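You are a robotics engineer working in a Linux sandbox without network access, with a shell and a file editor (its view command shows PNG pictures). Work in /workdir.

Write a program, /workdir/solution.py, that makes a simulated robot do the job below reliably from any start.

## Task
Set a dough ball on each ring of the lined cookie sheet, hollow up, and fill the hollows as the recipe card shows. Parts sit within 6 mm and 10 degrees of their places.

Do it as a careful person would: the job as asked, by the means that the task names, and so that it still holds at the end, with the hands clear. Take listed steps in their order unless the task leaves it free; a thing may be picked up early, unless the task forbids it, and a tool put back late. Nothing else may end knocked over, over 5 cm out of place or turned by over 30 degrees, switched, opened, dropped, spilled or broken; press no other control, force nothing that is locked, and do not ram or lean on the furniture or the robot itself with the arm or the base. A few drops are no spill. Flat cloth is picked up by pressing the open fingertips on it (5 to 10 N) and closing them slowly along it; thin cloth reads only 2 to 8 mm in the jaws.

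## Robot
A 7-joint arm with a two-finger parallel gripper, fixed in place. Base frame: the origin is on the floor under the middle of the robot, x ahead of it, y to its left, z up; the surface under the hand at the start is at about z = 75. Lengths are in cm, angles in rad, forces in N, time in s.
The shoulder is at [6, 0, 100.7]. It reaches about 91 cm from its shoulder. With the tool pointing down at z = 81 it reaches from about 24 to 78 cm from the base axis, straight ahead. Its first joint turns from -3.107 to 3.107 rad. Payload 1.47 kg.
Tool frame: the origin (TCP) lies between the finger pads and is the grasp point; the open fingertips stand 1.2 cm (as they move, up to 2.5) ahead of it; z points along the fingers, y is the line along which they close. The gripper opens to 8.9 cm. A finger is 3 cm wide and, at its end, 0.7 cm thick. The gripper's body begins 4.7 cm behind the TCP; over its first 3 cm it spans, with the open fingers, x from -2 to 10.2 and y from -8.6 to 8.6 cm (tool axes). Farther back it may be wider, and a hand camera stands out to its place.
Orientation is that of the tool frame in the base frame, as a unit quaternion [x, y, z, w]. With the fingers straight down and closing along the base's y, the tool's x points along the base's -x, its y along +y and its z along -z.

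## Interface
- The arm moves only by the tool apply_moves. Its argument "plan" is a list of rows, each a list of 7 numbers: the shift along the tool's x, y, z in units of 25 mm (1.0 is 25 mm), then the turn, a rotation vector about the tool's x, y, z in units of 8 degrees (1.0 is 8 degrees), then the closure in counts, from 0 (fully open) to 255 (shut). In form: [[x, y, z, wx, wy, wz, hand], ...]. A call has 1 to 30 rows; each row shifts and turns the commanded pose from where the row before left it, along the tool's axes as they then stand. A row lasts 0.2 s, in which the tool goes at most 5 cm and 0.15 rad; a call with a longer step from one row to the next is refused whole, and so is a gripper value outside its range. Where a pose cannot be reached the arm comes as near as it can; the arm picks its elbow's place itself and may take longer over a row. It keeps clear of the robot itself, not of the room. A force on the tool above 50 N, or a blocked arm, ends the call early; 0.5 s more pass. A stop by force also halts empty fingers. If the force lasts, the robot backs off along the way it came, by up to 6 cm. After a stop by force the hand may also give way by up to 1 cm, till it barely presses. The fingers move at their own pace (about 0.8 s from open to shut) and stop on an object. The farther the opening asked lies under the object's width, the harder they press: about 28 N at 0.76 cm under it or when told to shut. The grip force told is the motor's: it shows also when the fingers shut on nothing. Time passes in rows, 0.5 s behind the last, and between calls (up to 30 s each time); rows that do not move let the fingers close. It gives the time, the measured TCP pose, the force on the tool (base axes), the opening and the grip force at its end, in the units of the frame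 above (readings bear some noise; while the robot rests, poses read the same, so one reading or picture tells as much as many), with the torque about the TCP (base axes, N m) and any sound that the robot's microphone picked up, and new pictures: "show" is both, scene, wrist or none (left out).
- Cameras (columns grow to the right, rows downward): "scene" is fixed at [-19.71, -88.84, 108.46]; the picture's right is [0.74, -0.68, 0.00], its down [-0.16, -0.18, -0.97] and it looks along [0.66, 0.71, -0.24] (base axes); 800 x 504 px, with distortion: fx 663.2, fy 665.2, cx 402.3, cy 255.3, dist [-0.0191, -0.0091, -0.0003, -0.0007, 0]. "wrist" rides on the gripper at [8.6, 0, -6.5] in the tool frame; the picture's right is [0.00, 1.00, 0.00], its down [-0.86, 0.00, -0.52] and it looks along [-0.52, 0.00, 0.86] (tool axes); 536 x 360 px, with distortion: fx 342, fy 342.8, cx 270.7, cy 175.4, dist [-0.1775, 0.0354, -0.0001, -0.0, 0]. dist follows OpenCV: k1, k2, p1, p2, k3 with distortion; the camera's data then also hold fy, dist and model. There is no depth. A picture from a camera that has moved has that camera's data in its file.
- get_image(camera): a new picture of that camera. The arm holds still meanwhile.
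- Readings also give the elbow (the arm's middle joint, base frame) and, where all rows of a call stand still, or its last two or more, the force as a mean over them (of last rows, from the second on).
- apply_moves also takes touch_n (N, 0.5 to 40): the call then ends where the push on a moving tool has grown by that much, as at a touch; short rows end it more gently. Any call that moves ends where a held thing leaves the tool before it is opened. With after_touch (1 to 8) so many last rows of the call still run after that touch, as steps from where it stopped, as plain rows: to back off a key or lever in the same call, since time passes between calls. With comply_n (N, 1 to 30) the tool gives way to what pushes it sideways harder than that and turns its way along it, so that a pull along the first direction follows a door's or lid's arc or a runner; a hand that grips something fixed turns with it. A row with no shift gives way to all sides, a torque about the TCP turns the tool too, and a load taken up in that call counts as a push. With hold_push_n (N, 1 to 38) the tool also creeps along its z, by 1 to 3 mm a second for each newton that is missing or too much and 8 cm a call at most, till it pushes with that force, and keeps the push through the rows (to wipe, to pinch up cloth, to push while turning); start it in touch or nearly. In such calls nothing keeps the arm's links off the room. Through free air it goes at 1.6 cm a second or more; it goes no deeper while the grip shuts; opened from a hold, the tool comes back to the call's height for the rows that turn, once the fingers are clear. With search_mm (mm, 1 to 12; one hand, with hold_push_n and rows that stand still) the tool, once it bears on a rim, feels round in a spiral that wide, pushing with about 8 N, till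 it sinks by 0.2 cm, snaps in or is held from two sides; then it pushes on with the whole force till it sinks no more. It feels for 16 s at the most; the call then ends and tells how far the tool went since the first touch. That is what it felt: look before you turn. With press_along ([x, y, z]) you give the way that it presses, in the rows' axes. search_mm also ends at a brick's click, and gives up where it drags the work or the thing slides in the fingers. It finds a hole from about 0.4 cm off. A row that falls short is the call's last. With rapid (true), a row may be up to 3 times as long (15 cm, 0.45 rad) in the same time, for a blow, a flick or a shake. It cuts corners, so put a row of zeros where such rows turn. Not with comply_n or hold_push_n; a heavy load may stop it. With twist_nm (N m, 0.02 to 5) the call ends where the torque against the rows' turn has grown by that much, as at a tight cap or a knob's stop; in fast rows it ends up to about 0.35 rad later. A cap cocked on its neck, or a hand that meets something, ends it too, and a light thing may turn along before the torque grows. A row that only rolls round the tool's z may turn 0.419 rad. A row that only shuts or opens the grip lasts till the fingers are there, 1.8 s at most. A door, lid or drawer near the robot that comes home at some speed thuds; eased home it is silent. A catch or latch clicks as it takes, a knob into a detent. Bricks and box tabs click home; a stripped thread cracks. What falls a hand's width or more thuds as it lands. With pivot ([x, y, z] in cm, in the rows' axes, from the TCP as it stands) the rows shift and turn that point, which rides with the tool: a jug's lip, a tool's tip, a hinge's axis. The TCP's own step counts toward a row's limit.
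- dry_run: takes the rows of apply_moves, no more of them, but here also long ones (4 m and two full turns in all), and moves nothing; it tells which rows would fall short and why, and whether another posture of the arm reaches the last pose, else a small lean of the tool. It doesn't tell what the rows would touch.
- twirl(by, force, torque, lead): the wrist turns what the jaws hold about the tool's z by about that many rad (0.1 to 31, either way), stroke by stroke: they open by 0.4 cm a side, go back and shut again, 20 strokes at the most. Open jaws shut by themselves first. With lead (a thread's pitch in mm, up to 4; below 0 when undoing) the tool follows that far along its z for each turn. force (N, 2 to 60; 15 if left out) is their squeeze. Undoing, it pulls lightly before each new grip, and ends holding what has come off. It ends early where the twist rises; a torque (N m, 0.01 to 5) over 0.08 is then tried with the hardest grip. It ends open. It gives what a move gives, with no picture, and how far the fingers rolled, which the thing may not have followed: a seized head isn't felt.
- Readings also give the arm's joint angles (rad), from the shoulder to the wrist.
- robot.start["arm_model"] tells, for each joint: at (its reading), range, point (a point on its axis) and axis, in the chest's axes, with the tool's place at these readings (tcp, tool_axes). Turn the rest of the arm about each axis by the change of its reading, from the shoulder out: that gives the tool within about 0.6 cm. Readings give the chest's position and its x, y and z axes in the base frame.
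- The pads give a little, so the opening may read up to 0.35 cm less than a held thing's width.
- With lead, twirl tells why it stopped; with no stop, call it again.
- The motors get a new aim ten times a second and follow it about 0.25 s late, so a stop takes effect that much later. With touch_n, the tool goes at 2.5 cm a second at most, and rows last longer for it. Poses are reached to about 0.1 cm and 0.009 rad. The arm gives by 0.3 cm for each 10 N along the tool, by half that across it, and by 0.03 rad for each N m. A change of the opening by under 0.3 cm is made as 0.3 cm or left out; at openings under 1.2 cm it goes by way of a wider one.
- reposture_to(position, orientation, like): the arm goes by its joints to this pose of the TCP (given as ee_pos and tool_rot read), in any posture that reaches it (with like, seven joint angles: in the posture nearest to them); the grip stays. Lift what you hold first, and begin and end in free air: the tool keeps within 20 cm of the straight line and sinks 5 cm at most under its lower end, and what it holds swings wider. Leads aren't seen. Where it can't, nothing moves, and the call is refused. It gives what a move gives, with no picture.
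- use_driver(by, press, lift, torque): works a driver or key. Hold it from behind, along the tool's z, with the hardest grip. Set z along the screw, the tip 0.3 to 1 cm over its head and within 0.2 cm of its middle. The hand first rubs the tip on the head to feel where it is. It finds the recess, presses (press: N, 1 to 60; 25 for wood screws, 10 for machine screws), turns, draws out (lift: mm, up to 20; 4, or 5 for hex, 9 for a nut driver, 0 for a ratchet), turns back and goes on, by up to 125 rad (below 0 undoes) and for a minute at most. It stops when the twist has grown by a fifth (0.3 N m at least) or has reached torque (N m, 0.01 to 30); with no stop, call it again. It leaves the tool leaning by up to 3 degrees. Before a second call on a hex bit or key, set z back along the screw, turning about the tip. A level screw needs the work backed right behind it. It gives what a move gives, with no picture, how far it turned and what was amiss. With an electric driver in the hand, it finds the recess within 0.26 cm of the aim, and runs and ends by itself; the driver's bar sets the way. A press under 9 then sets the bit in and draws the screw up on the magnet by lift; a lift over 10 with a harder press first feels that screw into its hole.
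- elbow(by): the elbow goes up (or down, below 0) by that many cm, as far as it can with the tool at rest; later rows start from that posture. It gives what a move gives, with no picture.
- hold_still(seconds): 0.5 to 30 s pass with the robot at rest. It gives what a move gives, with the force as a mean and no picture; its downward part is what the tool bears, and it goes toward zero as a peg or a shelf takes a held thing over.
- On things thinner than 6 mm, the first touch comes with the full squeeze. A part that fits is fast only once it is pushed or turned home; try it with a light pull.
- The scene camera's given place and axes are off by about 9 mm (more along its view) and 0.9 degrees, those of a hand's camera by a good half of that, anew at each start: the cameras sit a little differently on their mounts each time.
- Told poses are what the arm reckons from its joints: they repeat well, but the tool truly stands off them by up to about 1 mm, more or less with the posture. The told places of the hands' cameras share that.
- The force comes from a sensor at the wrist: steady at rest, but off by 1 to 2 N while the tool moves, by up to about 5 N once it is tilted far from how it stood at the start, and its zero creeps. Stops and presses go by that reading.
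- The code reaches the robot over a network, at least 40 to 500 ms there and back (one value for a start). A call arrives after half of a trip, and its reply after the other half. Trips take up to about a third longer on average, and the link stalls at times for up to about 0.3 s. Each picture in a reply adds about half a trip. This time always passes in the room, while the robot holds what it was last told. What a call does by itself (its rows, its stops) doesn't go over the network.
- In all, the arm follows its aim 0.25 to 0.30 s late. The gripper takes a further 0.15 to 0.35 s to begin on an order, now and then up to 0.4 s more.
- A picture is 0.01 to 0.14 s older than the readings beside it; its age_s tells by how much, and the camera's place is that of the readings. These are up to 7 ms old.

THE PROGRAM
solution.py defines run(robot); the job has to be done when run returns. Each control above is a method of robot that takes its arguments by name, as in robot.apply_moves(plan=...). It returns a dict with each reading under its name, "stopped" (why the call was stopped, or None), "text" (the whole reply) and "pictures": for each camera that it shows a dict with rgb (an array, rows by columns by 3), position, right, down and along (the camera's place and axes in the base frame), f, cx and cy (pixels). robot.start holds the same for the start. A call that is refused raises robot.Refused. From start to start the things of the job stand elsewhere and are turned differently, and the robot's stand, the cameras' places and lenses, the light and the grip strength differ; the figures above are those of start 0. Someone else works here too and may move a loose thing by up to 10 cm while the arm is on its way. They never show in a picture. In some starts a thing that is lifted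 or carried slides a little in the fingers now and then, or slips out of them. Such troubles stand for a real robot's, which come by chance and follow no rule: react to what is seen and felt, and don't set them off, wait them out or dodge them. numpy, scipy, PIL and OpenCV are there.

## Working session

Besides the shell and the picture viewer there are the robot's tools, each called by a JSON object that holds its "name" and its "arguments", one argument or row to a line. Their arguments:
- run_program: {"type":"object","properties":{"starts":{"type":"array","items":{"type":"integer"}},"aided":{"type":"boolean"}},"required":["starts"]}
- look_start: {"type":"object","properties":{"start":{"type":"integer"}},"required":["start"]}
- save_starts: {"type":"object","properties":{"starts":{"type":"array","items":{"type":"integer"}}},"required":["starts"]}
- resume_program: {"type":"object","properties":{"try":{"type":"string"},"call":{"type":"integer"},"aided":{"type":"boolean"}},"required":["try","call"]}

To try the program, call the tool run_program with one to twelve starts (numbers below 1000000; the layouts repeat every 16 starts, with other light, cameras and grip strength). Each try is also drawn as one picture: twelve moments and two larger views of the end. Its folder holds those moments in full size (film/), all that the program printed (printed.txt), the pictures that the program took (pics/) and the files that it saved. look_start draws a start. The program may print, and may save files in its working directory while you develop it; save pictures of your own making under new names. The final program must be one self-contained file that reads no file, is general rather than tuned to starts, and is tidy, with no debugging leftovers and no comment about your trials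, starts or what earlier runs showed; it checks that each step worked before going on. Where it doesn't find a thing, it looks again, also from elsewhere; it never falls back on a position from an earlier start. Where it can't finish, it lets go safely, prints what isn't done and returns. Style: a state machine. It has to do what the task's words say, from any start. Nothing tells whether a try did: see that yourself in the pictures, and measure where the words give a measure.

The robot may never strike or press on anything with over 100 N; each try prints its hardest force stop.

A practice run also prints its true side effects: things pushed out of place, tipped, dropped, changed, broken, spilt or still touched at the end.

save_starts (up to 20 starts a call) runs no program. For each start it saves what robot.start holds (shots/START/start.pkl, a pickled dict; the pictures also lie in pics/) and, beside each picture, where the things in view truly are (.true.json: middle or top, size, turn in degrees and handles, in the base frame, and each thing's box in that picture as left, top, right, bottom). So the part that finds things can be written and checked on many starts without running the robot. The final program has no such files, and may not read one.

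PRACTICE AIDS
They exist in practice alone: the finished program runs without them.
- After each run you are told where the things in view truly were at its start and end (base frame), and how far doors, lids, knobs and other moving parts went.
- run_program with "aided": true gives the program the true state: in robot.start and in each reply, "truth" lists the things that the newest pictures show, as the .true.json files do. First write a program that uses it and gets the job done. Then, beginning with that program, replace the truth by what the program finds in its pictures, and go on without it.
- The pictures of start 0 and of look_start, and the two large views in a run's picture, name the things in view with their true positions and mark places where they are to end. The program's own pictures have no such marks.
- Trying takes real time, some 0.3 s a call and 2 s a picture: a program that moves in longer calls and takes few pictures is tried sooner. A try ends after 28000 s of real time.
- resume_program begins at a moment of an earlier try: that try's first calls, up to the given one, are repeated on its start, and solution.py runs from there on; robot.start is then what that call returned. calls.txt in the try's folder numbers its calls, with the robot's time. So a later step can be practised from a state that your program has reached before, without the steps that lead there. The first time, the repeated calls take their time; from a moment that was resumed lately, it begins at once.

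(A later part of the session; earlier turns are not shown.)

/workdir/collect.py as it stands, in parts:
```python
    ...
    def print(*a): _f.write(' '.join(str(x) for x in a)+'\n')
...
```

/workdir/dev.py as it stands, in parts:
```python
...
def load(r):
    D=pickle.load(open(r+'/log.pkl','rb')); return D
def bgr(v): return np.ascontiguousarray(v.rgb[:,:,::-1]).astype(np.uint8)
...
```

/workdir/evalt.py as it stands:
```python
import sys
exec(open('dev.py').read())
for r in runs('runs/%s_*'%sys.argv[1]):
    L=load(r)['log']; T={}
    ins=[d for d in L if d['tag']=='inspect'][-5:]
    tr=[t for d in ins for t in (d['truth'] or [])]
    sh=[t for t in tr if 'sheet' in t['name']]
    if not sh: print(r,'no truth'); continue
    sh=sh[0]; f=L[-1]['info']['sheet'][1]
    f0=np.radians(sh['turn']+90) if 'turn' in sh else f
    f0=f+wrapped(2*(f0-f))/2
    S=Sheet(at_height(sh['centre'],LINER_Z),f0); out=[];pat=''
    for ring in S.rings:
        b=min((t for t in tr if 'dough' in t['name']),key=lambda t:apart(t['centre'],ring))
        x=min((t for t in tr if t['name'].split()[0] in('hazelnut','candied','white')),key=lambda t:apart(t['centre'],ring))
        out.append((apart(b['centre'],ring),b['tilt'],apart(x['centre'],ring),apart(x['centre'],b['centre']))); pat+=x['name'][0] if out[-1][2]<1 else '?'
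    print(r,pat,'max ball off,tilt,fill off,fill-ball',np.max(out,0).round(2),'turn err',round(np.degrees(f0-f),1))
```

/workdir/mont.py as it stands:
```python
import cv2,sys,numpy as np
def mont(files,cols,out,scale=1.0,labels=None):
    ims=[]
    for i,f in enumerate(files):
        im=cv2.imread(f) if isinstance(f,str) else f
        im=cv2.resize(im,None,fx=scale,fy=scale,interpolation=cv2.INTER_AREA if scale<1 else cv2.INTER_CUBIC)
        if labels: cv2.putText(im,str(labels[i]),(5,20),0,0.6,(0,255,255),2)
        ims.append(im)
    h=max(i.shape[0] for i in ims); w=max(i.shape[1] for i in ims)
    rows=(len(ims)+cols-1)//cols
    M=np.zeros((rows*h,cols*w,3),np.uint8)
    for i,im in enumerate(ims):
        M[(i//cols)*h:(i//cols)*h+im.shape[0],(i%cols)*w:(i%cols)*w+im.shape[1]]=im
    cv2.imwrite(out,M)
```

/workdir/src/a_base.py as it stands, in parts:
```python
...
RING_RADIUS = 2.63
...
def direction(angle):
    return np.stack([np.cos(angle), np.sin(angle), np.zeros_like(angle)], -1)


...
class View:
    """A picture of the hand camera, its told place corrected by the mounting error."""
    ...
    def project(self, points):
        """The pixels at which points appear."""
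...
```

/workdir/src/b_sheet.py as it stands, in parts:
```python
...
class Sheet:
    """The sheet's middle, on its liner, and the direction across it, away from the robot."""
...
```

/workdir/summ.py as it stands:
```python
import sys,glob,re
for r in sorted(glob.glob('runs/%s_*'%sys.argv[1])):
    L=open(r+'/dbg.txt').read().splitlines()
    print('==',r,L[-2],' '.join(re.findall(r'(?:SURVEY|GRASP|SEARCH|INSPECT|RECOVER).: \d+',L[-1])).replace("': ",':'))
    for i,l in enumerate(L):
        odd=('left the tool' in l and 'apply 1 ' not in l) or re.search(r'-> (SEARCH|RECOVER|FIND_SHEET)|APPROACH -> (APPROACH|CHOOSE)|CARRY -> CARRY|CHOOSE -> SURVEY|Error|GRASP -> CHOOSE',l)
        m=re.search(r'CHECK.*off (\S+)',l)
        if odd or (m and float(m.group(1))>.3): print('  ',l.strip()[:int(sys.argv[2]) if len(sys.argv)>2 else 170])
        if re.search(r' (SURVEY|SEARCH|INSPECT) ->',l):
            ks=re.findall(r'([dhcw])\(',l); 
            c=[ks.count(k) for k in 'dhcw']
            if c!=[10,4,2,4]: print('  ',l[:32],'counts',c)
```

{"name": "run_program", "arguments": {
  "starts": [32,33,35,36,39,42,43,45,46,47],
  "aided": true
}}

```text
start 32: the program ran to its end; ended at 914 s after 404 calls; force stops 0; side effects: none; picture: runs/022_start32/film.png
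truly, at the start (base frame, cm): lined cookie sheet middle [41.3, -20.1, 75.7], turned -92.0 degrees; thumbprint dough ball middle [29.9, 28.6, 76.6], turned 84.0 degrees; thumbprint dough ball middle [51.4, 24.9, 77.2], turned -172.0 degrees; thumbprint dough ball middle [52.3, 2.9, 76.8], turned -88.0 degrees; thumbprint dough ball middle [42.6, 23.2, 77.2], turned -33.0 degrees; thumbprint dough ball middle [34.0, 3.8, 77.2], turned 96.0 degrees; thumbprint dough ball middle [50.1, 9.6, 77.2], turned -74.0 degrees; thumbprint dough ball middle [41.1, 10.5, 77.2], turned -170.0 degrees; thumbprint dough ball middle [51.2, 17.2, 77.2], turned -10.0 degrees; thumbprint dough ball middle [43.5, 2.8, 77.2], turned 47.0 degrees; thumbprint dough ball middle [34.0, 17.5, 77.2], turned -125.0 degrees; hazelnut middle [42.7, -42.2, 76.6], turned -172.0 degrees; candied cherry middle [41.7, -52.0, 76.6], turned -68.0 degrees; white chocolate drop middle [46.0, -56.3, 76.6], turned -74.0 degrees; white chocolate drop middle [37.4, -44.0, 76.6], turned -122.0 degrees; hazelnut middle [49.6, -47.7, 75.7], turned 145.0 degrees
truly, at the end (base frame, cm): lined cookie sheet middle [41.3, -20.1, 75.7], turned -92.0 degrees; thumbprint dough ball middle [41.8, -8.8, 76.6], turned 112.0 degrees; thumbprint dough ball middle [35.3, -12.4, 76.6], turned 32.0 degrees; thumbprint dough ball middle [34.6, -27.2, 76.6], turned 35.0 degrees; thumbprint dough ball middle [48.2, -12.8, 76.6], turned 35.0 degrees; thumbprint dough ball middle [47.4, -27.6, 76.6], turned 58.0 degrees; thumbprint dough ball middle [34.9, -19.8, 76.6], turned 157.0 degrees; thumbprint dough ball middle [41.2, -23.6, 76.6], turned -170.0 degrees; thumbprint dough ball middle [41.5, -16.4, 76.6], turned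 -57.0 degrees; thumbprint dough ball middle [40.9, -31.1, 76.6], turned 70.0 degrees; thumbprint dough ball middle [47.8, -20.2, 76.6], turned 53.0 degrees; hazelnut middle [41.1, -23.7, 78.0], turned -176.0 degrees; candied cherry middle [47.8, -20.3, 78.0], turned -71.0 degrees; white chocolate drop middle [41.9, -8.8, 78.0], turned -60.0 degrees; white chocolate drop middle [47.5, -27.6, 78.0], turned 36.0 degrees; hazelnut middle [48.2, -12.6, 77.9], turned 142.0 degrees

start 33: the program ran to its end; ended at 130 s after 73 calls; force stops 0; side effects: none; picture: runs/022_start33/film.png
truly, at the start (base frame, cm): lined cookie sheet middle [44.5, 24.0, 75.7], turned -45.0 degrees; thumbprint dough ball middle [6.3, 47.9, 77.2], turned -46.0 degrees; thumbprint dough ball middle [11.1, 42.9, 77.2], turned 1.0 degrees; thumbprint dough ball middle [14.6, 35.5, 77.2], turned -46.0 degrees; thumbprint dough ball middle [10.0, 56.2, 77.2], turned -66.0 degrees; thumbprint dough ball middle [24.7, 33.1, 77.2], turned 131.0 degrees; thumbprint dough ball middle [16.2, 61.2, 77.2], turned 132.0 degrees; thumbprint dough ball middle [20.8, 42.7, 77.2], turned -124.0 degrees; thumbprint dough ball middle [20.2, 54.9, 77.2], turned 101.0 degrees; thumbprint dough ball middle [31.4, 41.9, 77.2], turned -68.0 degrees; thumbprint dough ball middle [25.8, 47.5, 77.2], turned 17.0 degrees; hazelnut middle [55.4, 4.7, 76.6], turned -110.0 degrees; candied cherry middle [59.1, -5.4, 76.6], turned 96.0 degrees; white chocolate drop middle [69.4, -9.2, 75.8], turned 135.0 degrees; white chocolate drop middle [69.6, -4.8, 76.6], turned 32.0 degrees; hazelnut middle [63.4, 12.0, 75.8], turned 31.0 degrees
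truly, at the end (base frame, cm): lined cookie sheet middle [44.5, 24.0, 75.7], turned -45.0 degrees; thumbprint dough ball middle [6.3, 47.9, 77.2], turned -46.0 degrees; thumbprint dough ball middle [11.1, 42.9, 77.2], turned 1.0 degrees; thumbprint dough ball middle [14.6, 35.5, 77.2], turned -46.0 degrees; thumbprint dough ball middle [10.0, 56.2, 77.2], turned -66.0 degrees; thumbprint dough ball middle [24.7, 33.1, 77.2], turned 131.0 degrees; thumbprint dough ball middle [16.2, 61.2, 77.2], turned 132.0 degrees; thumbprint dough ball middle [20.8, 42.7, 77.2], turned -124.0 degrees; thumbprint dough ball middle [20.2, 54.9, 77.2], turned 101.0 degrees; thumbprint dough ball middle [31.4, 41.9, 77.2], turned -68.0 degrees; thumbprint dough ball middle [25.8, 47.5, 77.2], turned 17.0 degrees; hazelnut middle [55.4, 4.7, 76.6], turned -110.0 degrees; candied cherry middle [59.1, -5.4, 76.6], turned 96.0 degrees; white chocolate drop middle [69.4, -9.2, 75.8], turned 135.0 degrees; white chocolate drop middle [69.6, -4.8, 76.6], turned 32.0 degrees; hazelnut middle [63.4, 12.0, 75.8], turned 31.0 degrees
Not done: the sheet or the card was not found.

start 35: the program ran to its end; ended at 950 s after 445 calls; force stops 0; side effects: none; picture: runs/022_start35/film.png
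truly, at the start (base frame, cm): lined cookie sheet middle [48.1, 20.5, 75.7], turned -45.0 degrees; thumbprint dough ball middle [18.6, 59.5, 76.9], turned -124.0 degrees; thumbprint dough ball middle [7.2, 41.4, 76.8], turned 3.0 degrees; thumbprint dough ball middle [19.8, 34.8, 77.2], turned 49.0 degrees; thumbprint dough ball middle [11.9, 54.3, 76.6], turned 36.0 degrees; thumbprint dough ball middle [24.7, 29.9, 77.2], turned 143.0 degrees; thumbprint dough ball middle [14.2, 38.5, 77.2], turned -138.0 degrees; thumbprint dough ball middle [24.7, 39.6, 77.2], turned -123.0 degrees; thumbprint dough ball middle [18.6, 46.3, 77.2], turned -150.0 degrees; thumbprint dough ball middle [33.9, 35.5, 77.2], turned 64.0 degrees; thumbprint dough ball middle [31.4, 43.0, 77.2], turned 139.0 degrees; hazelnut middle [63.7, 10.0, 75.8], turned 73.0 degrees; candied cherry middle [75.2, 4.3, 75.8], turned -44.0 degrees; white chocolate drop middle [71.7, -18.6, 75.8], turned 19.0 degrees; white chocolate drop middle [63.6, -3.3, 76.6], turned -123.0 degrees; hazelnut middle [57.0, 2.9, 75.8], turned 144.0 degrees
truly, at the end (base frame, cm): lined cookie sheet middle [48.1, 20.5, 75.7], turned -45.0 degrees; thumbprint dough ball middle [38.4, 21.3, 76.6], turned 110.0 degrees; thumbprint dough ball middle [47.4, 30.3, 76.6], turned -39.0 degrees; thumbprint dough ball middle [52.6, 25.0, 76.6], turned -36.0 degrees; thumbprint dough ball middle [40.4, 28.4, 76.6], turned -59.0 degrees; thumbprint dough ball middle [57.8, 19.9, 76.6], turned 110.0 degrees; thumbprint dough ball middle [43.6, 16.0, 76.6], turned -170.0 degrees; thumbprint dough ball middle [50.6, 17.9, 76.6], turned -124.0 degrees; thumbprint dough ball middle [45.4, 23.2, 76.6], turned -148.0 degrees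; thumbprint dough ball middle [55.9, 12.7, 76.6], turned 82.0 degrees; thumbprint dough ball middle [48.9, 10.8, 76.6], turned 124.0 degrees; hazelnut middle [47.4, 30.3, 78.0], turned 26.0 degrees; candied cherry middle [43.2, 15.8, 78.0], turned -37.0 degrees; white chocolate drop middle [56.0, 12.8, 78.0], turned 19.0 degrees; white chocolate drop middle [57.8, 19.9, 78.0], turned 142.0 degrees; hazelnut middle [50.6, 17.9, 78.0], turned 140.0 degrees

start 36: the program ran to its end; ended at 912 s after 425 calls; force stops 0; side effects: none; picture: runs/022_start36/film.png
truly, at the start (base frame, cm): lined cookie sheet middle [49.3, 28.1, 75.7], turned -43.0 degrees; thumbprint dough ball middle [10.1, 52.1, 77.2], turned -46.0 degrees; thumbprint dough ball middle [10.8, 44.6, 76.7], turned -59.0 degrees; thumbprint dough ball middle [19.6, 42.2, 77.2], turned 48.0 degrees; thumbprint dough ball middle [16.9, 65.6, 76.7], turned -146.0 degrees; thumbprint dough ball middle [22.9, 33.2, 76.9], turned -151.0 degrees; thumbprint dough ball middle [37.3, 46.5, 77.2], turned -137.0 degrees; thumbprint dough ball middle [24.6, 47.0, 77.2], turned -124.0 degrees; thumbprint dough ball middle [27.7, 60.4, 76.7], turned 22.0 degrees; thumbprint dough ball middle [32.3, 41.8, 77.2], turned 4.0 degrees; thumbprint dough ball middle [29.6, 51.7, 77.2], turned 17.0 degrees; hazelnut middle [61.3, 11.7, 76.6], turned 64.0 degrees; candied cherry middle [52.7, 7.9, 75.8], turned -140.0 degrees; white chocolate drop middle [66.9, 15.6, 75.8], turned 134.0 degrees; white chocolate drop middle [78.4, -0.5, 75.8], turned -72.0 degrees; hazelnut middle [67.3, -1.8, 76.6], turned 112.0 degrees
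truly, at the end (base frame, cm): lined cookie sheet middle [49.3, 28.1, 75.7], turned -43.0 degrees; thumbprint dough ball middle [39.6, 28.5, 76.6], turned 5.0 degrees; thumbprint dough ball middle [48.3, 37.9, 76.6], turned 77.0 degrees; thumbprint dough ball middle [45.0, 23.4, 76.6], turned 25.0 degrees; thumbprint dough ball middle [41.3, 35.8, 76.6], turned -146.0 degrees; thumbprint dough ball middle [59.1, 27.7, 76.6], turned -152.0 degrees; thumbprint dough ball middle [50.3, 18.4, 76.6], turned -170.0 degrees; thumbprint dough ball middle [53.8, 32.8, 76.6], turned -144.0 degrees; thumbprint dough ball middle [46.9, 30.6, 76.6], turned -11.0 degrees; thumbprint dough ball middle [57.4, 20.5, 76.6], turned 9.0 degrees; thumbprint dough ball middle [52.1, 25.5, 76.6], turned 17.0 degrees; hazelnut middle [46.7, 30.6, 78.0], turned 62.0 degrees; candied cherry middle [53.8, 32.8, 78.0], turned 10.0 degrees; white chocolate drop middle [41.2, 35.6, 78.0], turned 161.0 degrees; white chocolate drop middle [39.5, 28.7, 78.0], turned -77.0 degrees; hazelnut middle [50.4, 18.3, 78.0], turned 124.0 degrees

start 39: the program ran to its end; ended at 857 s after 434 calls; force stops 0; side effects: none; picture: runs/022_start39/film.png
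truly, at the start (base frame, cm): lined cookie sheet middle [40.6, -25.4, 75.7], turned -94.0 degrees; thumbprint dough ball middle [30.8, 17.8, 77.2], turned -120.0 degrees; thumbprint dough ball middle [49.5, 19.4, 77.2], turned 167.0 degrees; thumbprint dough ball middle [32.7, 9.4, 77.2], turned -123.0 degrees; thumbprint dough ball middle [41.5, 21.9, 77.2], turned 91.0 degrees; thumbprint dough ball middle [30.8, 1.5, 77.2], turned 120.0 degrees; thumbprint dough ball middle [40.0, 4.7, 77.2], turned -90.0 degrees; thumbprint dough ball middle [50.7, -3.5, 76.8], turned -165.0 degrees; thumbprint dough ball middle [46.8, 11.5, 77.2], turned -123.0 degrees; thumbprint dough ball middle [39.5, -2.1, 77.2], turned -76.0 degrees; thumbprint dough ball middle [46.6, 4.6, 77.2], turned -29.0 degrees; hazelnut middle [31.9, -52.9, 76.6], turned -50.0 degrees; candied cherry middle [26.9, -45.8, 75.8], turned 80.0 degrees; white chocolate drop middle [51.4, -60.7, 75.8], turned -63.0 degrees; white chocolate drop middle [42.9, -47.9, 76.6], turned 15.0 degrees; hazelnut middle [42.6, -65.7, 75.8], turned 111.0 degrees
truly, at the end (base frame, cm): lined cookie sheet middle [40.6, -25.4, 75.7], turned -94.0 degrees; thumbprint dough ball middle [47.6, -18.4, 76.6], turned -156.0 degrees; thumbprint dough ball middle [34.8, -17.6, 76.6], turned 144.0 degrees; thumbprint dough ball middle [47.3, -25.9, 76.6], turned 168.0 degrees; thumbprint dough ball middle [41.4, -14.3, 76.6], turned 92.0 degrees; thumbprint dough ball middle [46.6, -33.2, 76.6], turned 115.0 degrees; thumbprint dough ball middle [40.9, -21.7, 76.6], turned -89.0 degrees; thumbprint dough ball middle [33.6, -32.5, 76.6], turned -166.0 degrees; thumbprint dough ball middle [34.4, -25.0, 76.6], turned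 -170.0 degrees; thumbprint dough ball middle [40.0, -36.4, 76.6], turned -55.0 degrees; thumbprint dough ball middle [40.4, -29.0, 76.6], turned -30.0 degrees; hazelnut middle [40.9, -21.8, 78.0], turned -47.0 degrees; candied cherry middle [47.1, -25.9, 78.0], turned 69.0 degrees; white chocolate drop middle [41.0, -14.3, 78.0], turned -58.0 degrees; white chocolate drop middle [34.8, -17.6, 78.0], turned 8.0 degrees; hazelnut middle [47.8, -18.2, 78.0], turned 68.0 degrees

start 42: the program ran to its end; ended at 918 s after 415 calls; force stops 0; side effects: none; picture: runs/022_start42/film.png
truly, at the start (base frame, cm): lined cookie sheet middle [51.7, 22.6, 75.7], turned -48.0 degrees; thumbprint dough ball middle [32.1, 51.7, 77.2], turned -50.0 degrees; thumbprint dough ball middle [38.1, 44.2, 77.2], turned 150.0 degrees; thumbprint dough ball middle [20.7, 39.7, 77.2], turned 45.0 degrees; thumbprint dough ball middle [14.5, 44.1, 77.2], turned -41.0 degrees; thumbprint dough ball middle [26.7, 31.4, 77.2], turned 119.0 degrees; thumbprint dough ball middle [9.4, 50.3, 77.2], turned -159.0 degrees; thumbprint dough ball middle [25.8, 44.2, 77.2], turned -127.0 degrees; thumbprint dough ball middle [19.1, 59.1, 77.2], turned 32.0 degrees; thumbprint dough ball middle [33.2, 38.9, 77.2], turned -10.0 degrees; thumbprint dough ball middle [23.1, 64.2, 76.8], turned -143.0 degrees; hazelnut middle [66.3, -7.0, 76.6], turned 80.0 degrees; candied cherry middle [75.4, -4.6, 76.6], turned 41.0 degrees; white chocolate drop middle [59.8, 3.4, 76.6], turned 98.0 degrees; white chocolate drop middle [69.2, -2.8, 76.6], turned 0.0 degrees; hazelnut middle [79.9, -0.1, 76.6], turned 121.0 degrees
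truly, at the end (base frame, cm): lined cookie sheet middle [51.7, 22.6, 75.7], turned -48.0 degrees; thumbprint dough ball middle [46.9, 18.3, 76.6], turned -71.0 degrees; thumbprint dough ball middle [51.7, 12.8, 76.6], turned 112.0 degrees; thumbprint dough ball middle [56.4, 26.9, 76.6], turned -45.0 degrees; thumbprint dough ball middle [49.2, 25.4, 76.6], turned -40.0 degrees; thumbprint dough ball middle [61.3, 21.3, 76.6], turned 105.0 degrees; thumbprint dough ball middle [44.1, 30.8, 76.6], turned 173.0 degrees; thumbprint dough ball middle [54.1, 19.8, 76.6], turned -128.0 degrees; thumbprint dough ball middle [41.8, 23.8, 76.6], turned -8.0 degrees; thumbprint dough ball middle [59.1, 14.5, 76.6], turned 0.0 degrees; thumbprint dough ball middle [51.4, 32.4, 76.6], turned -132.0 degrees; hazelnut middle [51.7, 12.8, 78.0], turned 79.0 degrees; candied cherry middle [47.0, 18.3, 78.0], turned 48.0 degrees; white chocolate drop middle [59.1, 14.5, 78.0], turned 92.0 degrees; white chocolate drop middle [61.3, 21.3, 78.0], turned 33.0 degrees; hazelnut middle [54.2, 19.9, 78.0], turned 124.0 degrees

start 43: the program ran to its end; ended at 739 s after 390 calls; force stops 0; side effects: none; picture: runs/022_start43/film.png
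truly, at the start (base frame, cm): lined cookie sheet middle [48.1, 20.5, 75.7], turned -45.0 degrees; thumbprint dough ball middle [7.4, 45.3, 77.2], turned -43.0 degrees; thumbprint dough ball middle [12.5, 40.6, 77.2], turned 4.0 degrees; thumbprint dough ball middle [34.4, 39.6, 77.2], turned -111.0 degrees; thumbprint dough ball middle [12.2, 50.3, 77.2], turned 98.0 degrees; thumbprint dough ball middle [22.2, 27.4, 77.2], turned 178.0 degrees; thumbprint dough ball middle [18.8, 60.5, 76.6], turned -33.0 degrees; thumbprint dough ball middle [20.0, 38.8, 77.2], turned 134.0 degrees; thumbprint dough ball middle [21.2, 52.9, 77.2], turned 173.0 degrees; thumbprint dough ball middle [27.2, 36.1, 77.2], turned -27.0 degrees; thumbprint dough ball middle [29.3, 46.5, 77.2], turned 129.0 degrees; hazelnut middle [66.3, -16.7, 76.6], turned -9.0 degrees; candied cherry middle [56.8, -3.1, 76.6], turned 50.0 degrees; white chocolate drop middle [57.9, 4.2, 75.8], turned 164.0 degrees; white chocolate drop middle [64.9, 10.5, 75.8], turned 107.0 degrees; hazelnut middle [52.4, -1.5, 75.8], turned -151.0 degrees
truly, at the end (base frame, cm): lined cookie sheet middle [48.1, 20.5, 75.7], turned -45.0 degrees; thumbprint dough ball middle [38.3, 21.2, 76.6], turned -84.0 degrees; thumbprint dough ball middle [43.5, 15.9, 76.6], turned -33.0 degrees; thumbprint dough ball middle [55.9, 12.7, 76.6], turned -96.0 degrees; thumbprint dough ball middle [47.4, 30.2, 76.6], turned 58.0 degrees; thumbprint dough ball middle [48.7, 10.7, 76.6], turned 167.0 degrees; thumbprint dough ball middle [40.2, 28.4, 76.6], turned -63.0 degrees; thumbprint dough ball middle [52.6, 25.1, 76.6], turned 110.0 degrees; thumbprint dough ball middle [45.4, 23.1, 76.6], turned 175.0 degrees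; thumbprint dough ball middle [57.8, 19.8, 76.6], turned -53.0 degrees; thumbprint dough ball middle [50.7, 17.9, 76.6], turned 129.0 degrees; hazelnut middle [48.8, 10.6, 78.0], turned -9.0 degrees; candied cherry middle [52.7, 25.0, 78.0], turned 97.0 degrees; white chocolate drop middle [55.8, 12.7, 78.0], turned 173.0 degrees; white chocolate drop middle [40.2, 28.4, 78.0], turned 114.0 degrees; hazelnut middle [47.3, 30.2, 78.0], turned 157.0 degrees

start 45: the program ran to its end; ended at 1049 s after 506 calls; force stops 0; side effects: none; picture: runs/022_start45/film.png
truly, at the start (base frame, cm): lined cookie sheet middle [51.6, 24.1, 75.7], turned -45.0 degrees; thumbprint dough ball middle [14.6, 41.6, 76.8], turned 71.0 degrees; thumbprint dough ball middle [23.0, 59.1, 77.2], turned 72.0 degrees; thumbprint dough ball middle [19.1, 35.9, 76.7], turned 151.0 degrees; thumbprint dough ball middle [38.4, 42.3, 77.2], turned -49.0 degrees; thumbprint dough ball middle [29.1, 32.6, 77.2], turned 142.0 degrees; thumbprint dough ball middle [27.1, 44.9, 77.2], turned -39.0 degrees; thumbprint dough ball middle [17.9, 52.6, 77.2], turned 3.0 degrees; thumbprint dough ball middle [29.3, 52.1, 77.2], turned -77.0 degrees; thumbprint dough ball middle [34.0, 37.4, 77.2], turned -30.0 degrees; thumbprint dough ball middle [34.1, 47.1, 77.2], turned 17.0 degrees; hazelnut middle [58.9, -2.3, 75.9], turned -113.0 degrees; candied cherry middle [79.9, -3.6, 76.6], turned -30.0 degrees; white chocolate drop middle [64.1, 10.2, 75.8], turned -142.0 degrees; white chocolate drop middle [75.9, -10.2, 75.8], turned -130.0 degrees; hazelnut middle [67.9, 8.7, 76.6], turned -166.0 degrees
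truly, at the end (base frame, cm): lined cookie sheet middle [51.6, 24.1, 75.7], turned -45.0 degrees; thumbprint dough ball middle [49.0, 26.6, 76.6], turned 107.0 degrees; thumbprint dough ball middle [43.8, 31.9, 76.6], turned 72.0 degrees; thumbprint dough ball middle [51.0, 33.8, 76.6], turned 12.0 degrees; thumbprint dough ball middle [52.3, 14.3, 76.6], turned -79.0 degrees; thumbprint dough ball middle [61.4, 23.3, 76.6], turned 67.0 degrees; thumbprint dough ball middle [56.1, 28.6, 76.6], turned -54.0 degrees; thumbprint dough ball middle [41.9, 24.8, 76.6], turned 26.0 degrees; thumbprint dough ball middle [47.1, 19.6, 76.6], turned 36.0 degrees; thumbprint dough ball middle [59.4, 16.3, 76.6], turned -20.0 degrees; thumbprint dough ball middle [54.2, 21.4, 76.6], turned 19.0 degrees; hazelnut middle [49.1, 26.8, 78.0], turned -94.0 degrees; candied cherry middle [56.1, 28.5, 78.0], turned -114.0 degrees; white chocolate drop middle [59.4, 16.3, 78.0], turned -146.0 degrees; white chocolate drop middle [41.7, 24.8, 78.0], turned -125.0 degrees; hazelnut middle [54.3, 21.4, 78.0], turned -159.0 degrees

start 46: the program ran to its end; ended at 872 s after 403 calls; force stops 0; side effects: none; picture: runs/022_start46/film.png
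truly, at the start (base frame, cm): lined cookie sheet middle [43.5, -14.5, 75.7], turned -90.0 degrees; thumbprint dough ball middle [31.1, 24.8, 77.2], turned -168.0 degrees; thumbprint dough ball middle [29.7, 9.4, 76.9], turned 100.0 degrees; thumbprint dough ball middle [33.3, 15.5, 77.2], turned 7.0 degrees; thumbprint dough ball middle [45.4, 31.4, 77.2], turned 8.0 degrees; thumbprint dough ball middle [48.6, 6.4, 77.2], turned 111.0 degrees; thumbprint dough ball middle [38.5, 29.5, 77.2], turned -124.0 degrees; thumbprint dough ball middle [31.1, 32.3, 77.2], turned 26.0 degrees; thumbprint dough ball middle [46.8, 23.1, 77.2], turned -118.0 degrees; thumbprint dough ball middle [40.9, 14.4, 77.2], turned 156.0 degrees; thumbprint dough ball middle [49.3, 14.9, 77.2], turned -39.0 degrees; hazelnut middle [30.1, -33.2, 75.8], turned 37.0 degrees; candied cherry middle [48.6, -45.6, 75.8], turned -170.0 degrees; white chocolate drop middle [46.4, -56.0, 75.8], turned -130.0 degrees; white chocolate drop middle [38.4, -45.7, 76.6], turned 59.0 degrees; hazelnut middle [42.4, -43.3, 76.6], turned 139.0 degrees
truly, at the end (base frame, cm): lined cookie sheet middle [43.5, -14.5, 75.7], turned -90.0 degrees; thumbprint dough ball middle [43.5, -10.8, 76.6], turned -170.0 degrees; thumbprint dough ball middle [37.2, -21.9, 76.6], turned -138.0 degrees; thumbprint dough ball middle [49.9, -14.4, 76.6], turned -27.0 degrees; thumbprint dough ball middle [36.9, -7.1, 76.6], turned -31.0 degrees; thumbprint dough ball middle [43.5, -25.6, 76.6], turned 131.0 degrees; thumbprint dough ball middle [49.9, -7.0, 76.6], turned -167.0 degrees; thumbprint dough ball middle [43.5, -3.4, 76.6], turned 23.0 degrees; thumbprint dough ball middle [37.1, -14.5, 76.6], turned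 -145.0 degrees; thumbprint dough ball middle [49.9, -21.9, 76.6], turned 121.0 degrees; thumbprint dough ball middle [43.5, -18.2, 76.6], turned -39.0 degrees; hazelnut middle [49.9, -7.0, 78.0], turned -51.0 degrees; candied cherry middle [37.1, -14.4, 78.0], turned -178.0 degrees; white chocolate drop middle [37.0, -7.0, 78.0], turned -124.0 degrees; white chocolate drop middle [43.4, -25.6, 78.0], turned 62.0 degrees; hazelnut middle [43.5, -18.1, 78.0], turned 144.0 degrees

start 47: the program ran to its end; ended at 785 s after 386 calls; force stops 0; side effects: none; picture: runs/022_start47/film.png
truly, at the start (base frame, cm): lined cookie sheet middle [45.3, 26.4, 75.7], turned -45.0 degrees; thumbprint dough ball middle [5.1, 51.3, 77.2], turned -113.0 degrees; thumbprint dough ball middle [13.0, 46.2, 77.2], turned 4.0 degrees; thumbprint dough ball middle [18.0, 41.5, 77.2], turned 51.0 degrees; thumbprint dough ball middle [16.1, 63.2, 77.2], turned 16.0 degrees; thumbprint dough ball middle [21.3, 34.8, 77.2], turned -28.0 degrees; thumbprint dough ball middle [34.0, 45.5, 77.2], turned 171.0 degrees; thumbprint dough ball middle [10.7, 56.9, 77.2], turned -29.0 degrees; thumbprint dough ball middle [18.5, 55.2, 77.2], turned -9.0 degrees; thumbprint dough ball middle [27.8, 41.8, 77.2], turned -27.0 degrees; thumbprint dough ball middle [27.4, 51.5, 77.2], turned 20.0 degrees; hazelnut middle [67.3, 3.0, 76.6], turned -168.0 degrees; candied cherry middle [70.2, 12.5, 75.8], turned 55.0 degrees; white chocolate drop middle [70.6, -8.8, 75.8], turned -113.0 degrees; white chocolate drop middle [64.0, -11.2, 75.8], turned -122.0 degrees; hazelnut middle [60.6, 2.2, 76.6], turned 46.0 degrees
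truly, at the end (base frame, cm): lined cookie sheet middle [45.3, 26.4, 75.7], turned -45.0 degrees; thumbprint dough ball middle [37.3, 34.1, 76.6], turned -110.0 degrees; thumbprint dough ball middle [40.7, 21.7, 76.6], turned -32.0 degrees; thumbprint dough ball middle [49.7, 30.9, 76.6], turned 26.0 degrees; thumbprint dough ball middle [35.5, 27.1, 76.6], turned -14.0 degrees; thumbprint dough ball middle [46.0, 16.6, 76.6], turned -50.0 degrees; thumbprint dough ball middle [53.1, 18.5, 76.6], turned -178.0 degrees; thumbprint dough ball middle [44.4, 36.1, 76.6], turned -69.0 degrees; thumbprint dough ball middle [42.6, 29.0, 76.6], turned -11.0 degrees; thumbprint dough ball middle [54.9, 25.6, 76.6], turned -61.0 degrees; thumbprint dough ball middle [47.8, 23.8, 76.6], turned 18.0 degrees; hazelnut middle [47.9, 23.9, 78.0], turned -163.0 degrees; candied cherry middle [49.8, 31.0, 78.0], turned 63.0 degrees; white chocolate drop middle [37.4, 34.1, 78.0], turned -119.0 degrees; white chocolate drop middle [53.2, 18.5, 78.0], turned -121.0 degrees; hazelnut middle [46.0, 16.5, 78.0], turned 53.0 degrees
```

```bash
cd /workdir; cut -c1-220 runs/022_start33/dbg.txt; python summ.py 022 150 | grep -v "counts \[10, 5, 2, 4\]" | sed -E 's/elbow \(([0-9.]+).*\]\) /el \1 /'; python evalt.py 022 2>&1 | cut -c1-120
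```

```text
#6 t=9 FIND_SHEET -> CALIBRATE (0.1s) 
#18 t=30 CALIBRATE -> FIND_SHEET (2.0s) Sheet(centre=array([43.44, 22.5 , 75.4 ]), facing=np.float64(0.7735765964702953)) [-0.4801, -0.4479, 0.7789, -0.0039, -0.0041, -0.0001]
#24 t=42 FIND_SHEET -> CALIBRATE (0.1s) 
#36 t=63 CALIBRATE -> FIND_SHEET (1.0s) Sheet(centre=array([43.47, 22.25, 75.4 ]), facing=np.float64(0.7779087626236968)) [-0.7554, -0.3966, 0.8151, -0.0004, -0.0053, 0.0002]
#42 t=75 FIND_SHEET -> CALIBRATE (0.1s) 
#54 t=96 CALIBRATE -> FIND_SHEET (0.7s) Sheet(centre=array([43.48, 22.3 , 75.4 ]), facing=np.float64(0.7783421945401519)) [-0.6987, -0.3897, 0.8953, 0.0009, -0.0054, 0.0]
#60 t=106 FIND_SHEET -> CALIBRATE (0.1s) 
#72 t=127 CALIBRATE -> FIND_SHEET (0.7s) Sheet(centre=array([43.5 , 22.32, 75.4 ]), facing=np.float64(0.7775211841669665)) [-0.6834, -0.3603, 0.9116, 0.0016, -0.0057, -0.0001]
#73 t=129 FINISH -> None (0.0s) 
elbow (128.7, 71, [-0.297, 0.206, 0.833, 2.283, -0.227, 0.733, -2.733]) squeeze {}
visits {'FIND_SHEET': 5, 'CALIBRATE': 4, 'READ_CARD': 0, 'SURVEY': 0, 'CHOOSE': 0, 'APPROACH': 0, 'GRASP': 0, 'CARRY': 0, 'SET_DOWN': 0, 'CHECK': 0, 'SEARCH': 0, 'INSPECT': 0, 'RECOVER': 0, 'FINISH': 0}
== runs/022_start32 el 110.6 squeeze {'dough ball': 16.7, 'white drop': 8.4, 'hazelnut': 9.9, 'cherry': 5.6} SURVEY:1 GRASP:20 SEARCH:0 INSPECT:1 RECOVER:0
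   #189 apply 10 ee [ 48.11 -12.8   78.36] F [-0.7, -0.3, 0.5] gap 3.92 sq 1.6 stopped in row 10: the held thing left the tool; the commanded pose is
== runs/022_start33 el 128.7 squeeze {} SURVEY:0 GRASP:0 SEARCH:0 INSPECT:0 RECOVER:0
   #18 t=30 CALIBRATE -> FIND_SHEET (2.0s) Sheet(centre=array([43.44, 22.5 , 75.4 ]), facing=np.float64(0.7735765964702953)) [-0.4801, -0.4479, 0.7789, -
   #36 t=63 CALIBRATE -> FIND_SHEET (1.0s) Sheet(centre=array([43.47, 22.25, 75.4 ]), facing=np.float64(0.7779087626236968)) [-0.7554, -0.3966, 0.8151, -
   #54 t=96 CALIBRATE -> FIND_SHEET (0.7s) Sheet(centre=array([43.48, 22.3 , 75.4 ]), facing=np.float64(0.7783421945401519)) [-0.6987, -0.3897, 0.8953, 0
   #72 t=127 CALIBRATE -> FIND_SHEET (0.7s) Sheet(centre=array([43.5 , 22.32, 75.4 ]), facing=np.float64(0.7775211841669665)) [-0.6834, -0.3603, 0.9116, 
== runs/022_start35 el 106.7 squeeze {'dough ball': 3.6, 'white drop': 15.1, 'hazelnut': 7.5, 'cherry': 7.1} SURVEY:1 GRASP:22 SEARCH:1 INSPECT:1 RECOVER:0
   #102 t=223 APPROACH -> SEARCH (0.0s) dough ball [24.68 39.61 77.2 ] uv [-30.08  -2.98] tilt 0 goal [3.7 0. ] off 33.91  | swing -5.90 lean 0.00 gap 5.
   #229 t=501 CHECK -> CHOOSE (0.0s) dough ball [37.76 21.1  76.6 ] uv [-7.74 -6.83] tilt 0 goal [-7.4 -6.4] off 0.54 err [-0.04 -0.1   0.  ] tilt 0
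== runs/022_start36 el 108.4 squeeze {'dough ball': 5.3, 'white drop': 8.6, 'hazelnut': 8.1, 'cherry': 5.6} SURVEY:1 GRASP:22 SEARCH:0 INSPECT:1 RECOVER:0
   #103 t=224 CHECK -> CHOOSE (0.0s) dough ball [60.17 28.28 76.6 ] uv [7.69 7.63] tilt 0 goal [7.4 6.4] off 1.26 err [ 0.07 -0.12  0.  ] tilt 0
   #198 apply 10 ee [47.88 37.77 78.45] F [-1.1, 0.9, 0.7] gap 3.92 sq 2.0 stopped in row 10: the held thing left the tool; the commanded pose is
   #235 t=503 CHECK -> CHOOSE (0.0s) dough ball [41.76 35.53 76.6 ] uv [-10.65   0.24] tilt 0 goal [-11.1  -0. ] off 0.50 err [ 0.06 -0.07  0.  ] tilt 0
== runs/022_start39 el 108.0 squeeze {'dough ball': 3.2, 'white drop': 13.2, 'hazelnut': 8.4, 'cherry': 7.6} SURVEY:1 GRASP:21 SEARCH:1 INSPECT:2 RECOVER:0
   #104 t=211 APPROACH -> SEARCH (0.0s) dough ball [40.09  4.69 77.2 ] uv [-29.98  -2.52] tilt 0 goal [ 3.7 -0. ] off 33.77  | swing -5.90 lean 0.00 gap 
   #311 t=604 CHECK -> CHOOSE (0.1s) cherry [ 47.52 -25.99  78.  ] uv [0.17 6.84] tilt 0 goal [0.  6.5] off 0.38 err [0.12 0.01 0.  ] tilt 99
== runs/022_start42 el 108.3 squeeze {'dough ball': 3.8, 'white drop': 9.2, 'hazelnut': 8.5, 'cherry': 6.5} SURVEY:1 GRASP:21 SEARCH:1 INSPECT:1 RECOVER:0
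   #134 t=300 APPROACH -> SEARCH (0.0s) dough ball [20.65 39.7  77.2 ] uv [-33.4  -11.54] tilt 0 goal [0.  6.4] off 37.92  | swing -5.90 lean 0.00 gap 5.
   #211 t=481 CHECK -> CHOOSE (0.0s) dough ball [51.01 32.03 76.6 ] uv [-7.36  5.85] tilt 0 goal [-7.4  6.4] off 0.56 err [-0.09  0.03  0.  ] tilt 0
== runs/022_start43 el 111.0 squeeze {'dough ball': 19.2, 'white drop': 10.9, 'hazelnut': 11.2, 'cherry': 6.0} SURVEY:1 GRASP:20 SEARCH:0 INSPECT:1 RECOVER:0
== runs/022_start45 el 108.7 squeeze {'dough ball': 4.0, 'white drop': 9.3, 'hazelnut': 11.4, 'cherry': 6.3} SURVEY:1 GRASP:25 SEARCH:3 INSPECT:1 RECOVER:0
   #106 t=214 GRASP -> SEARCH (0.0s)
   #182 t=377 CHECK -> CHOOSE (0.1s) dough ball [46.72 19.41 76.6 ] uv [-0.14 -6.71] tilt 0 goal [-0.  -6.4] off 0.33 err [-0.08 -0.09  0.  ] tilt 0
   #225 apply 23 ee [33.8  33.04 82.32] F [-0.2, -0.1, 0.2] gap 3.84 sq 0.2 stopped in row 13: the held thing left the tool; the commanded pose is
   #229 t=467 CARRY -> SEARCH (0.1s)  | swing -2.78 lean 0.16 gap 5.7 offs [0.   0.   1.75] cost 3.34
   #271 t=551 CARRY -> SEARCH (0.0s)  | swing -3.42 lean 0.00 gap 5.7 offs [0.   0.   1.75] cost 0.04
   #430 t=877 CHECK -> CHOOSE (0.1s) hazelnut [49.3  26.91 78.  ] uv [-3.62  0.42] tilt 0 goal [-3.7 -0. ] off 0.45 err [-0.    0.11 -0.1 ] tilt 19
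== runs/022_start46 el 110.3 squeeze {'dough ball': 3.3, 'white drop': 6.6, 'hazelnut': 7.9, 'cherry': 4.3} SURVEY:1 GRASP:21 SEARCH:0 INSPECT:1 RECOVER:0
   #101 t=226 CHECK -> CHOOSE (0.0s) dough ball [ 36.68 -21.12  76.6 ] uv [ 6.67 -6.79] tilt 0 goal [ 7.4 -6.4] off 0.83 err [-0.12 -0.02  0.  ] tilt 0
== runs/022_start47 el 113.6 squeeze {'dough ball': 13.4, 'white drop': 16.8, 'hazelnut': 8.5, 'cherry': 5.8} SURVEY:1 GRASP:20 SEARCH:0 INSPECT:1 RECOVER:0
runs/022_start32 hcww?h???? max ball off,tilt,fill off,fill-ball [0.26 0.   7.67 7.52] turn err 0.0
runs/022_start33 no truth
runs/022_start35 h?w??hw?c? max ball off,tilt,fill off,fill-ball [0.16 0.   7.42 7.42] turn err 0.0
runs/022_start36 ?c?wh??w?h max ball off,tilt,fill off,fill-ball [0.29 0.   7.42 7.47] turn err 0.0
runs/022_start39 hc?wh??w?? max ball off,tilt,fill off,fill-ball [ 0.32  0.   12.8  12.95] turn err 0.0
runs/022_start42 ??w??hw?ch max ball off,tilt,fill off,fill-ball [ 0.21  0.   12.83 12.83] turn err 0.0
runs/022_start43 hc?w??w??h max ball off,tilt,fill off,fill-ball [0.1 0.  7.5 7.5] turn err 0.0
runs/022_start45 ?c??hhww?? max ball off,tilt,fill off,fill-ball [0.12 0.   7.46 7.42] turn err 0.0
runs/022_start46 h????hwwc? max ball off,tilt,fill off,fill-ball [0.18 0.   7.45 7.44] turn err 0.0
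runs/022_start47 ?c?w?hw??h max ball off,tilt,fill off,fill-ball [0.23 0.   7.41 7.53] turn err 0.0
```

```bash
cd /workdir && cat > t.py <<'P'
exec(open('dev.py').read())
L=load('runs/022_start33')['log']
true=Sheet(np.array([44.5,24.0,75.4]),np.radians(45))
ims=[]
for d in L[:8]:
    v=View(d['pic'],np.zeros(6),d['gap'],(190,190,175)); im=bgr(v)
    for r in true.rings:
        for p in v.project(r+RING_RADIUS*direction(np.linspace(0,6.28,16))): cv2.circle(im,tuple(p.astype(int)),1,(0,0,255),-1)
    if d['info']['sheet']:
        for r in Sheet(*d['info']['sheet']).rings:
            for p in v.project(r+RING_RADIUS*direction(np.linspace(0,6.28,16))): cv2.circle(im,tuple(p.astype(int)),1,(255,0,0),-1)
    print(d['tag'],d['info']['sheet'],d['mount'],v.place,v.focal,v.centre,v.dist)
    ims.append(im)
cv2.imwrite('v.png',np.vstack([np.hstack(ims[i:i+3]) for i in (1,4)]))
P
python t.py
```

```text
find_sheet None [0. 0. 0. 0. 0. 0.] [ 40.75   3.12 116.84] [342.  342.8] [270.7 175.4] [-0.177  0.035 -0.    -0.     0.   ]
find_sheet None [0. 0. 0. 0. 0. 0.] [ 36.01  22.76 110.83] [342.  342.8] [270.7 175.4] [-0.177  0.035 -0.    -0.     0.   ]
calibrate (array([43.694, 23.26 , 75.4  ]), np.float64(0.7853981633974486)) [0. 0. 0. 0. 0. 0.] [ 36.36  21.72 110.82] [342.  342.8] [270.7 175.4] [-0.177  0.035 -0.    -0.     0.   ]
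calibrate (array([43.694, 23.26 , 75.4  ]), np.float64(0.7853981633974486)) [0. 0. 0. 0. 0. 0.] [ 40.85  28.43 106.79] [342.  342.8] [270.7 175.4] [-0.177  0.035 -0.    -0.     0.   ]
calibrate (array([43.442, 22.499, 75.4  ]), np.float64(0.7735765964702953)) [-0.48  -0.448  0.779 -0.004 -0.004 -0.   ] [44.97 22.69 89.71] [342.  342.8] [270.7 175.4] [-0.177  0.035 -0.    -0.     0.   ]
calibrate (array([43.442, 22.499, 75.4  ]), np.float64(0.7735765964702953)) [-0.48  -0.448  0.779 -0.004 -0.004 -0.   ] [35.31 31.76 89.79] [342.  342.8] [270.7 175.4] [-0.177  0.035 -0.    -0.     0.   ]
calibrate (array([43.442, 22.499, 75.4  ]), np.float64(0.7735765964702953)) [-0.48  -0.448  0.779 -0.004 -0.004 -0.   ] [41.23 20.76 89.79] [342.  342.8] [270.7 175.4] [-0.177  0.035 -0.    -0.     0.   ]
calibrate (array([43.442, 22.499, 75.4  ]), np.float64(0.7735765964702953)) [-0.48  -0.448  0.779 -0.004 -0.004 -0.   ] [36.28 20.36 89.83] [342.  342.8] [270.7 175.4] [-0.177  0.035 -0.    -0.     0.   ]
```

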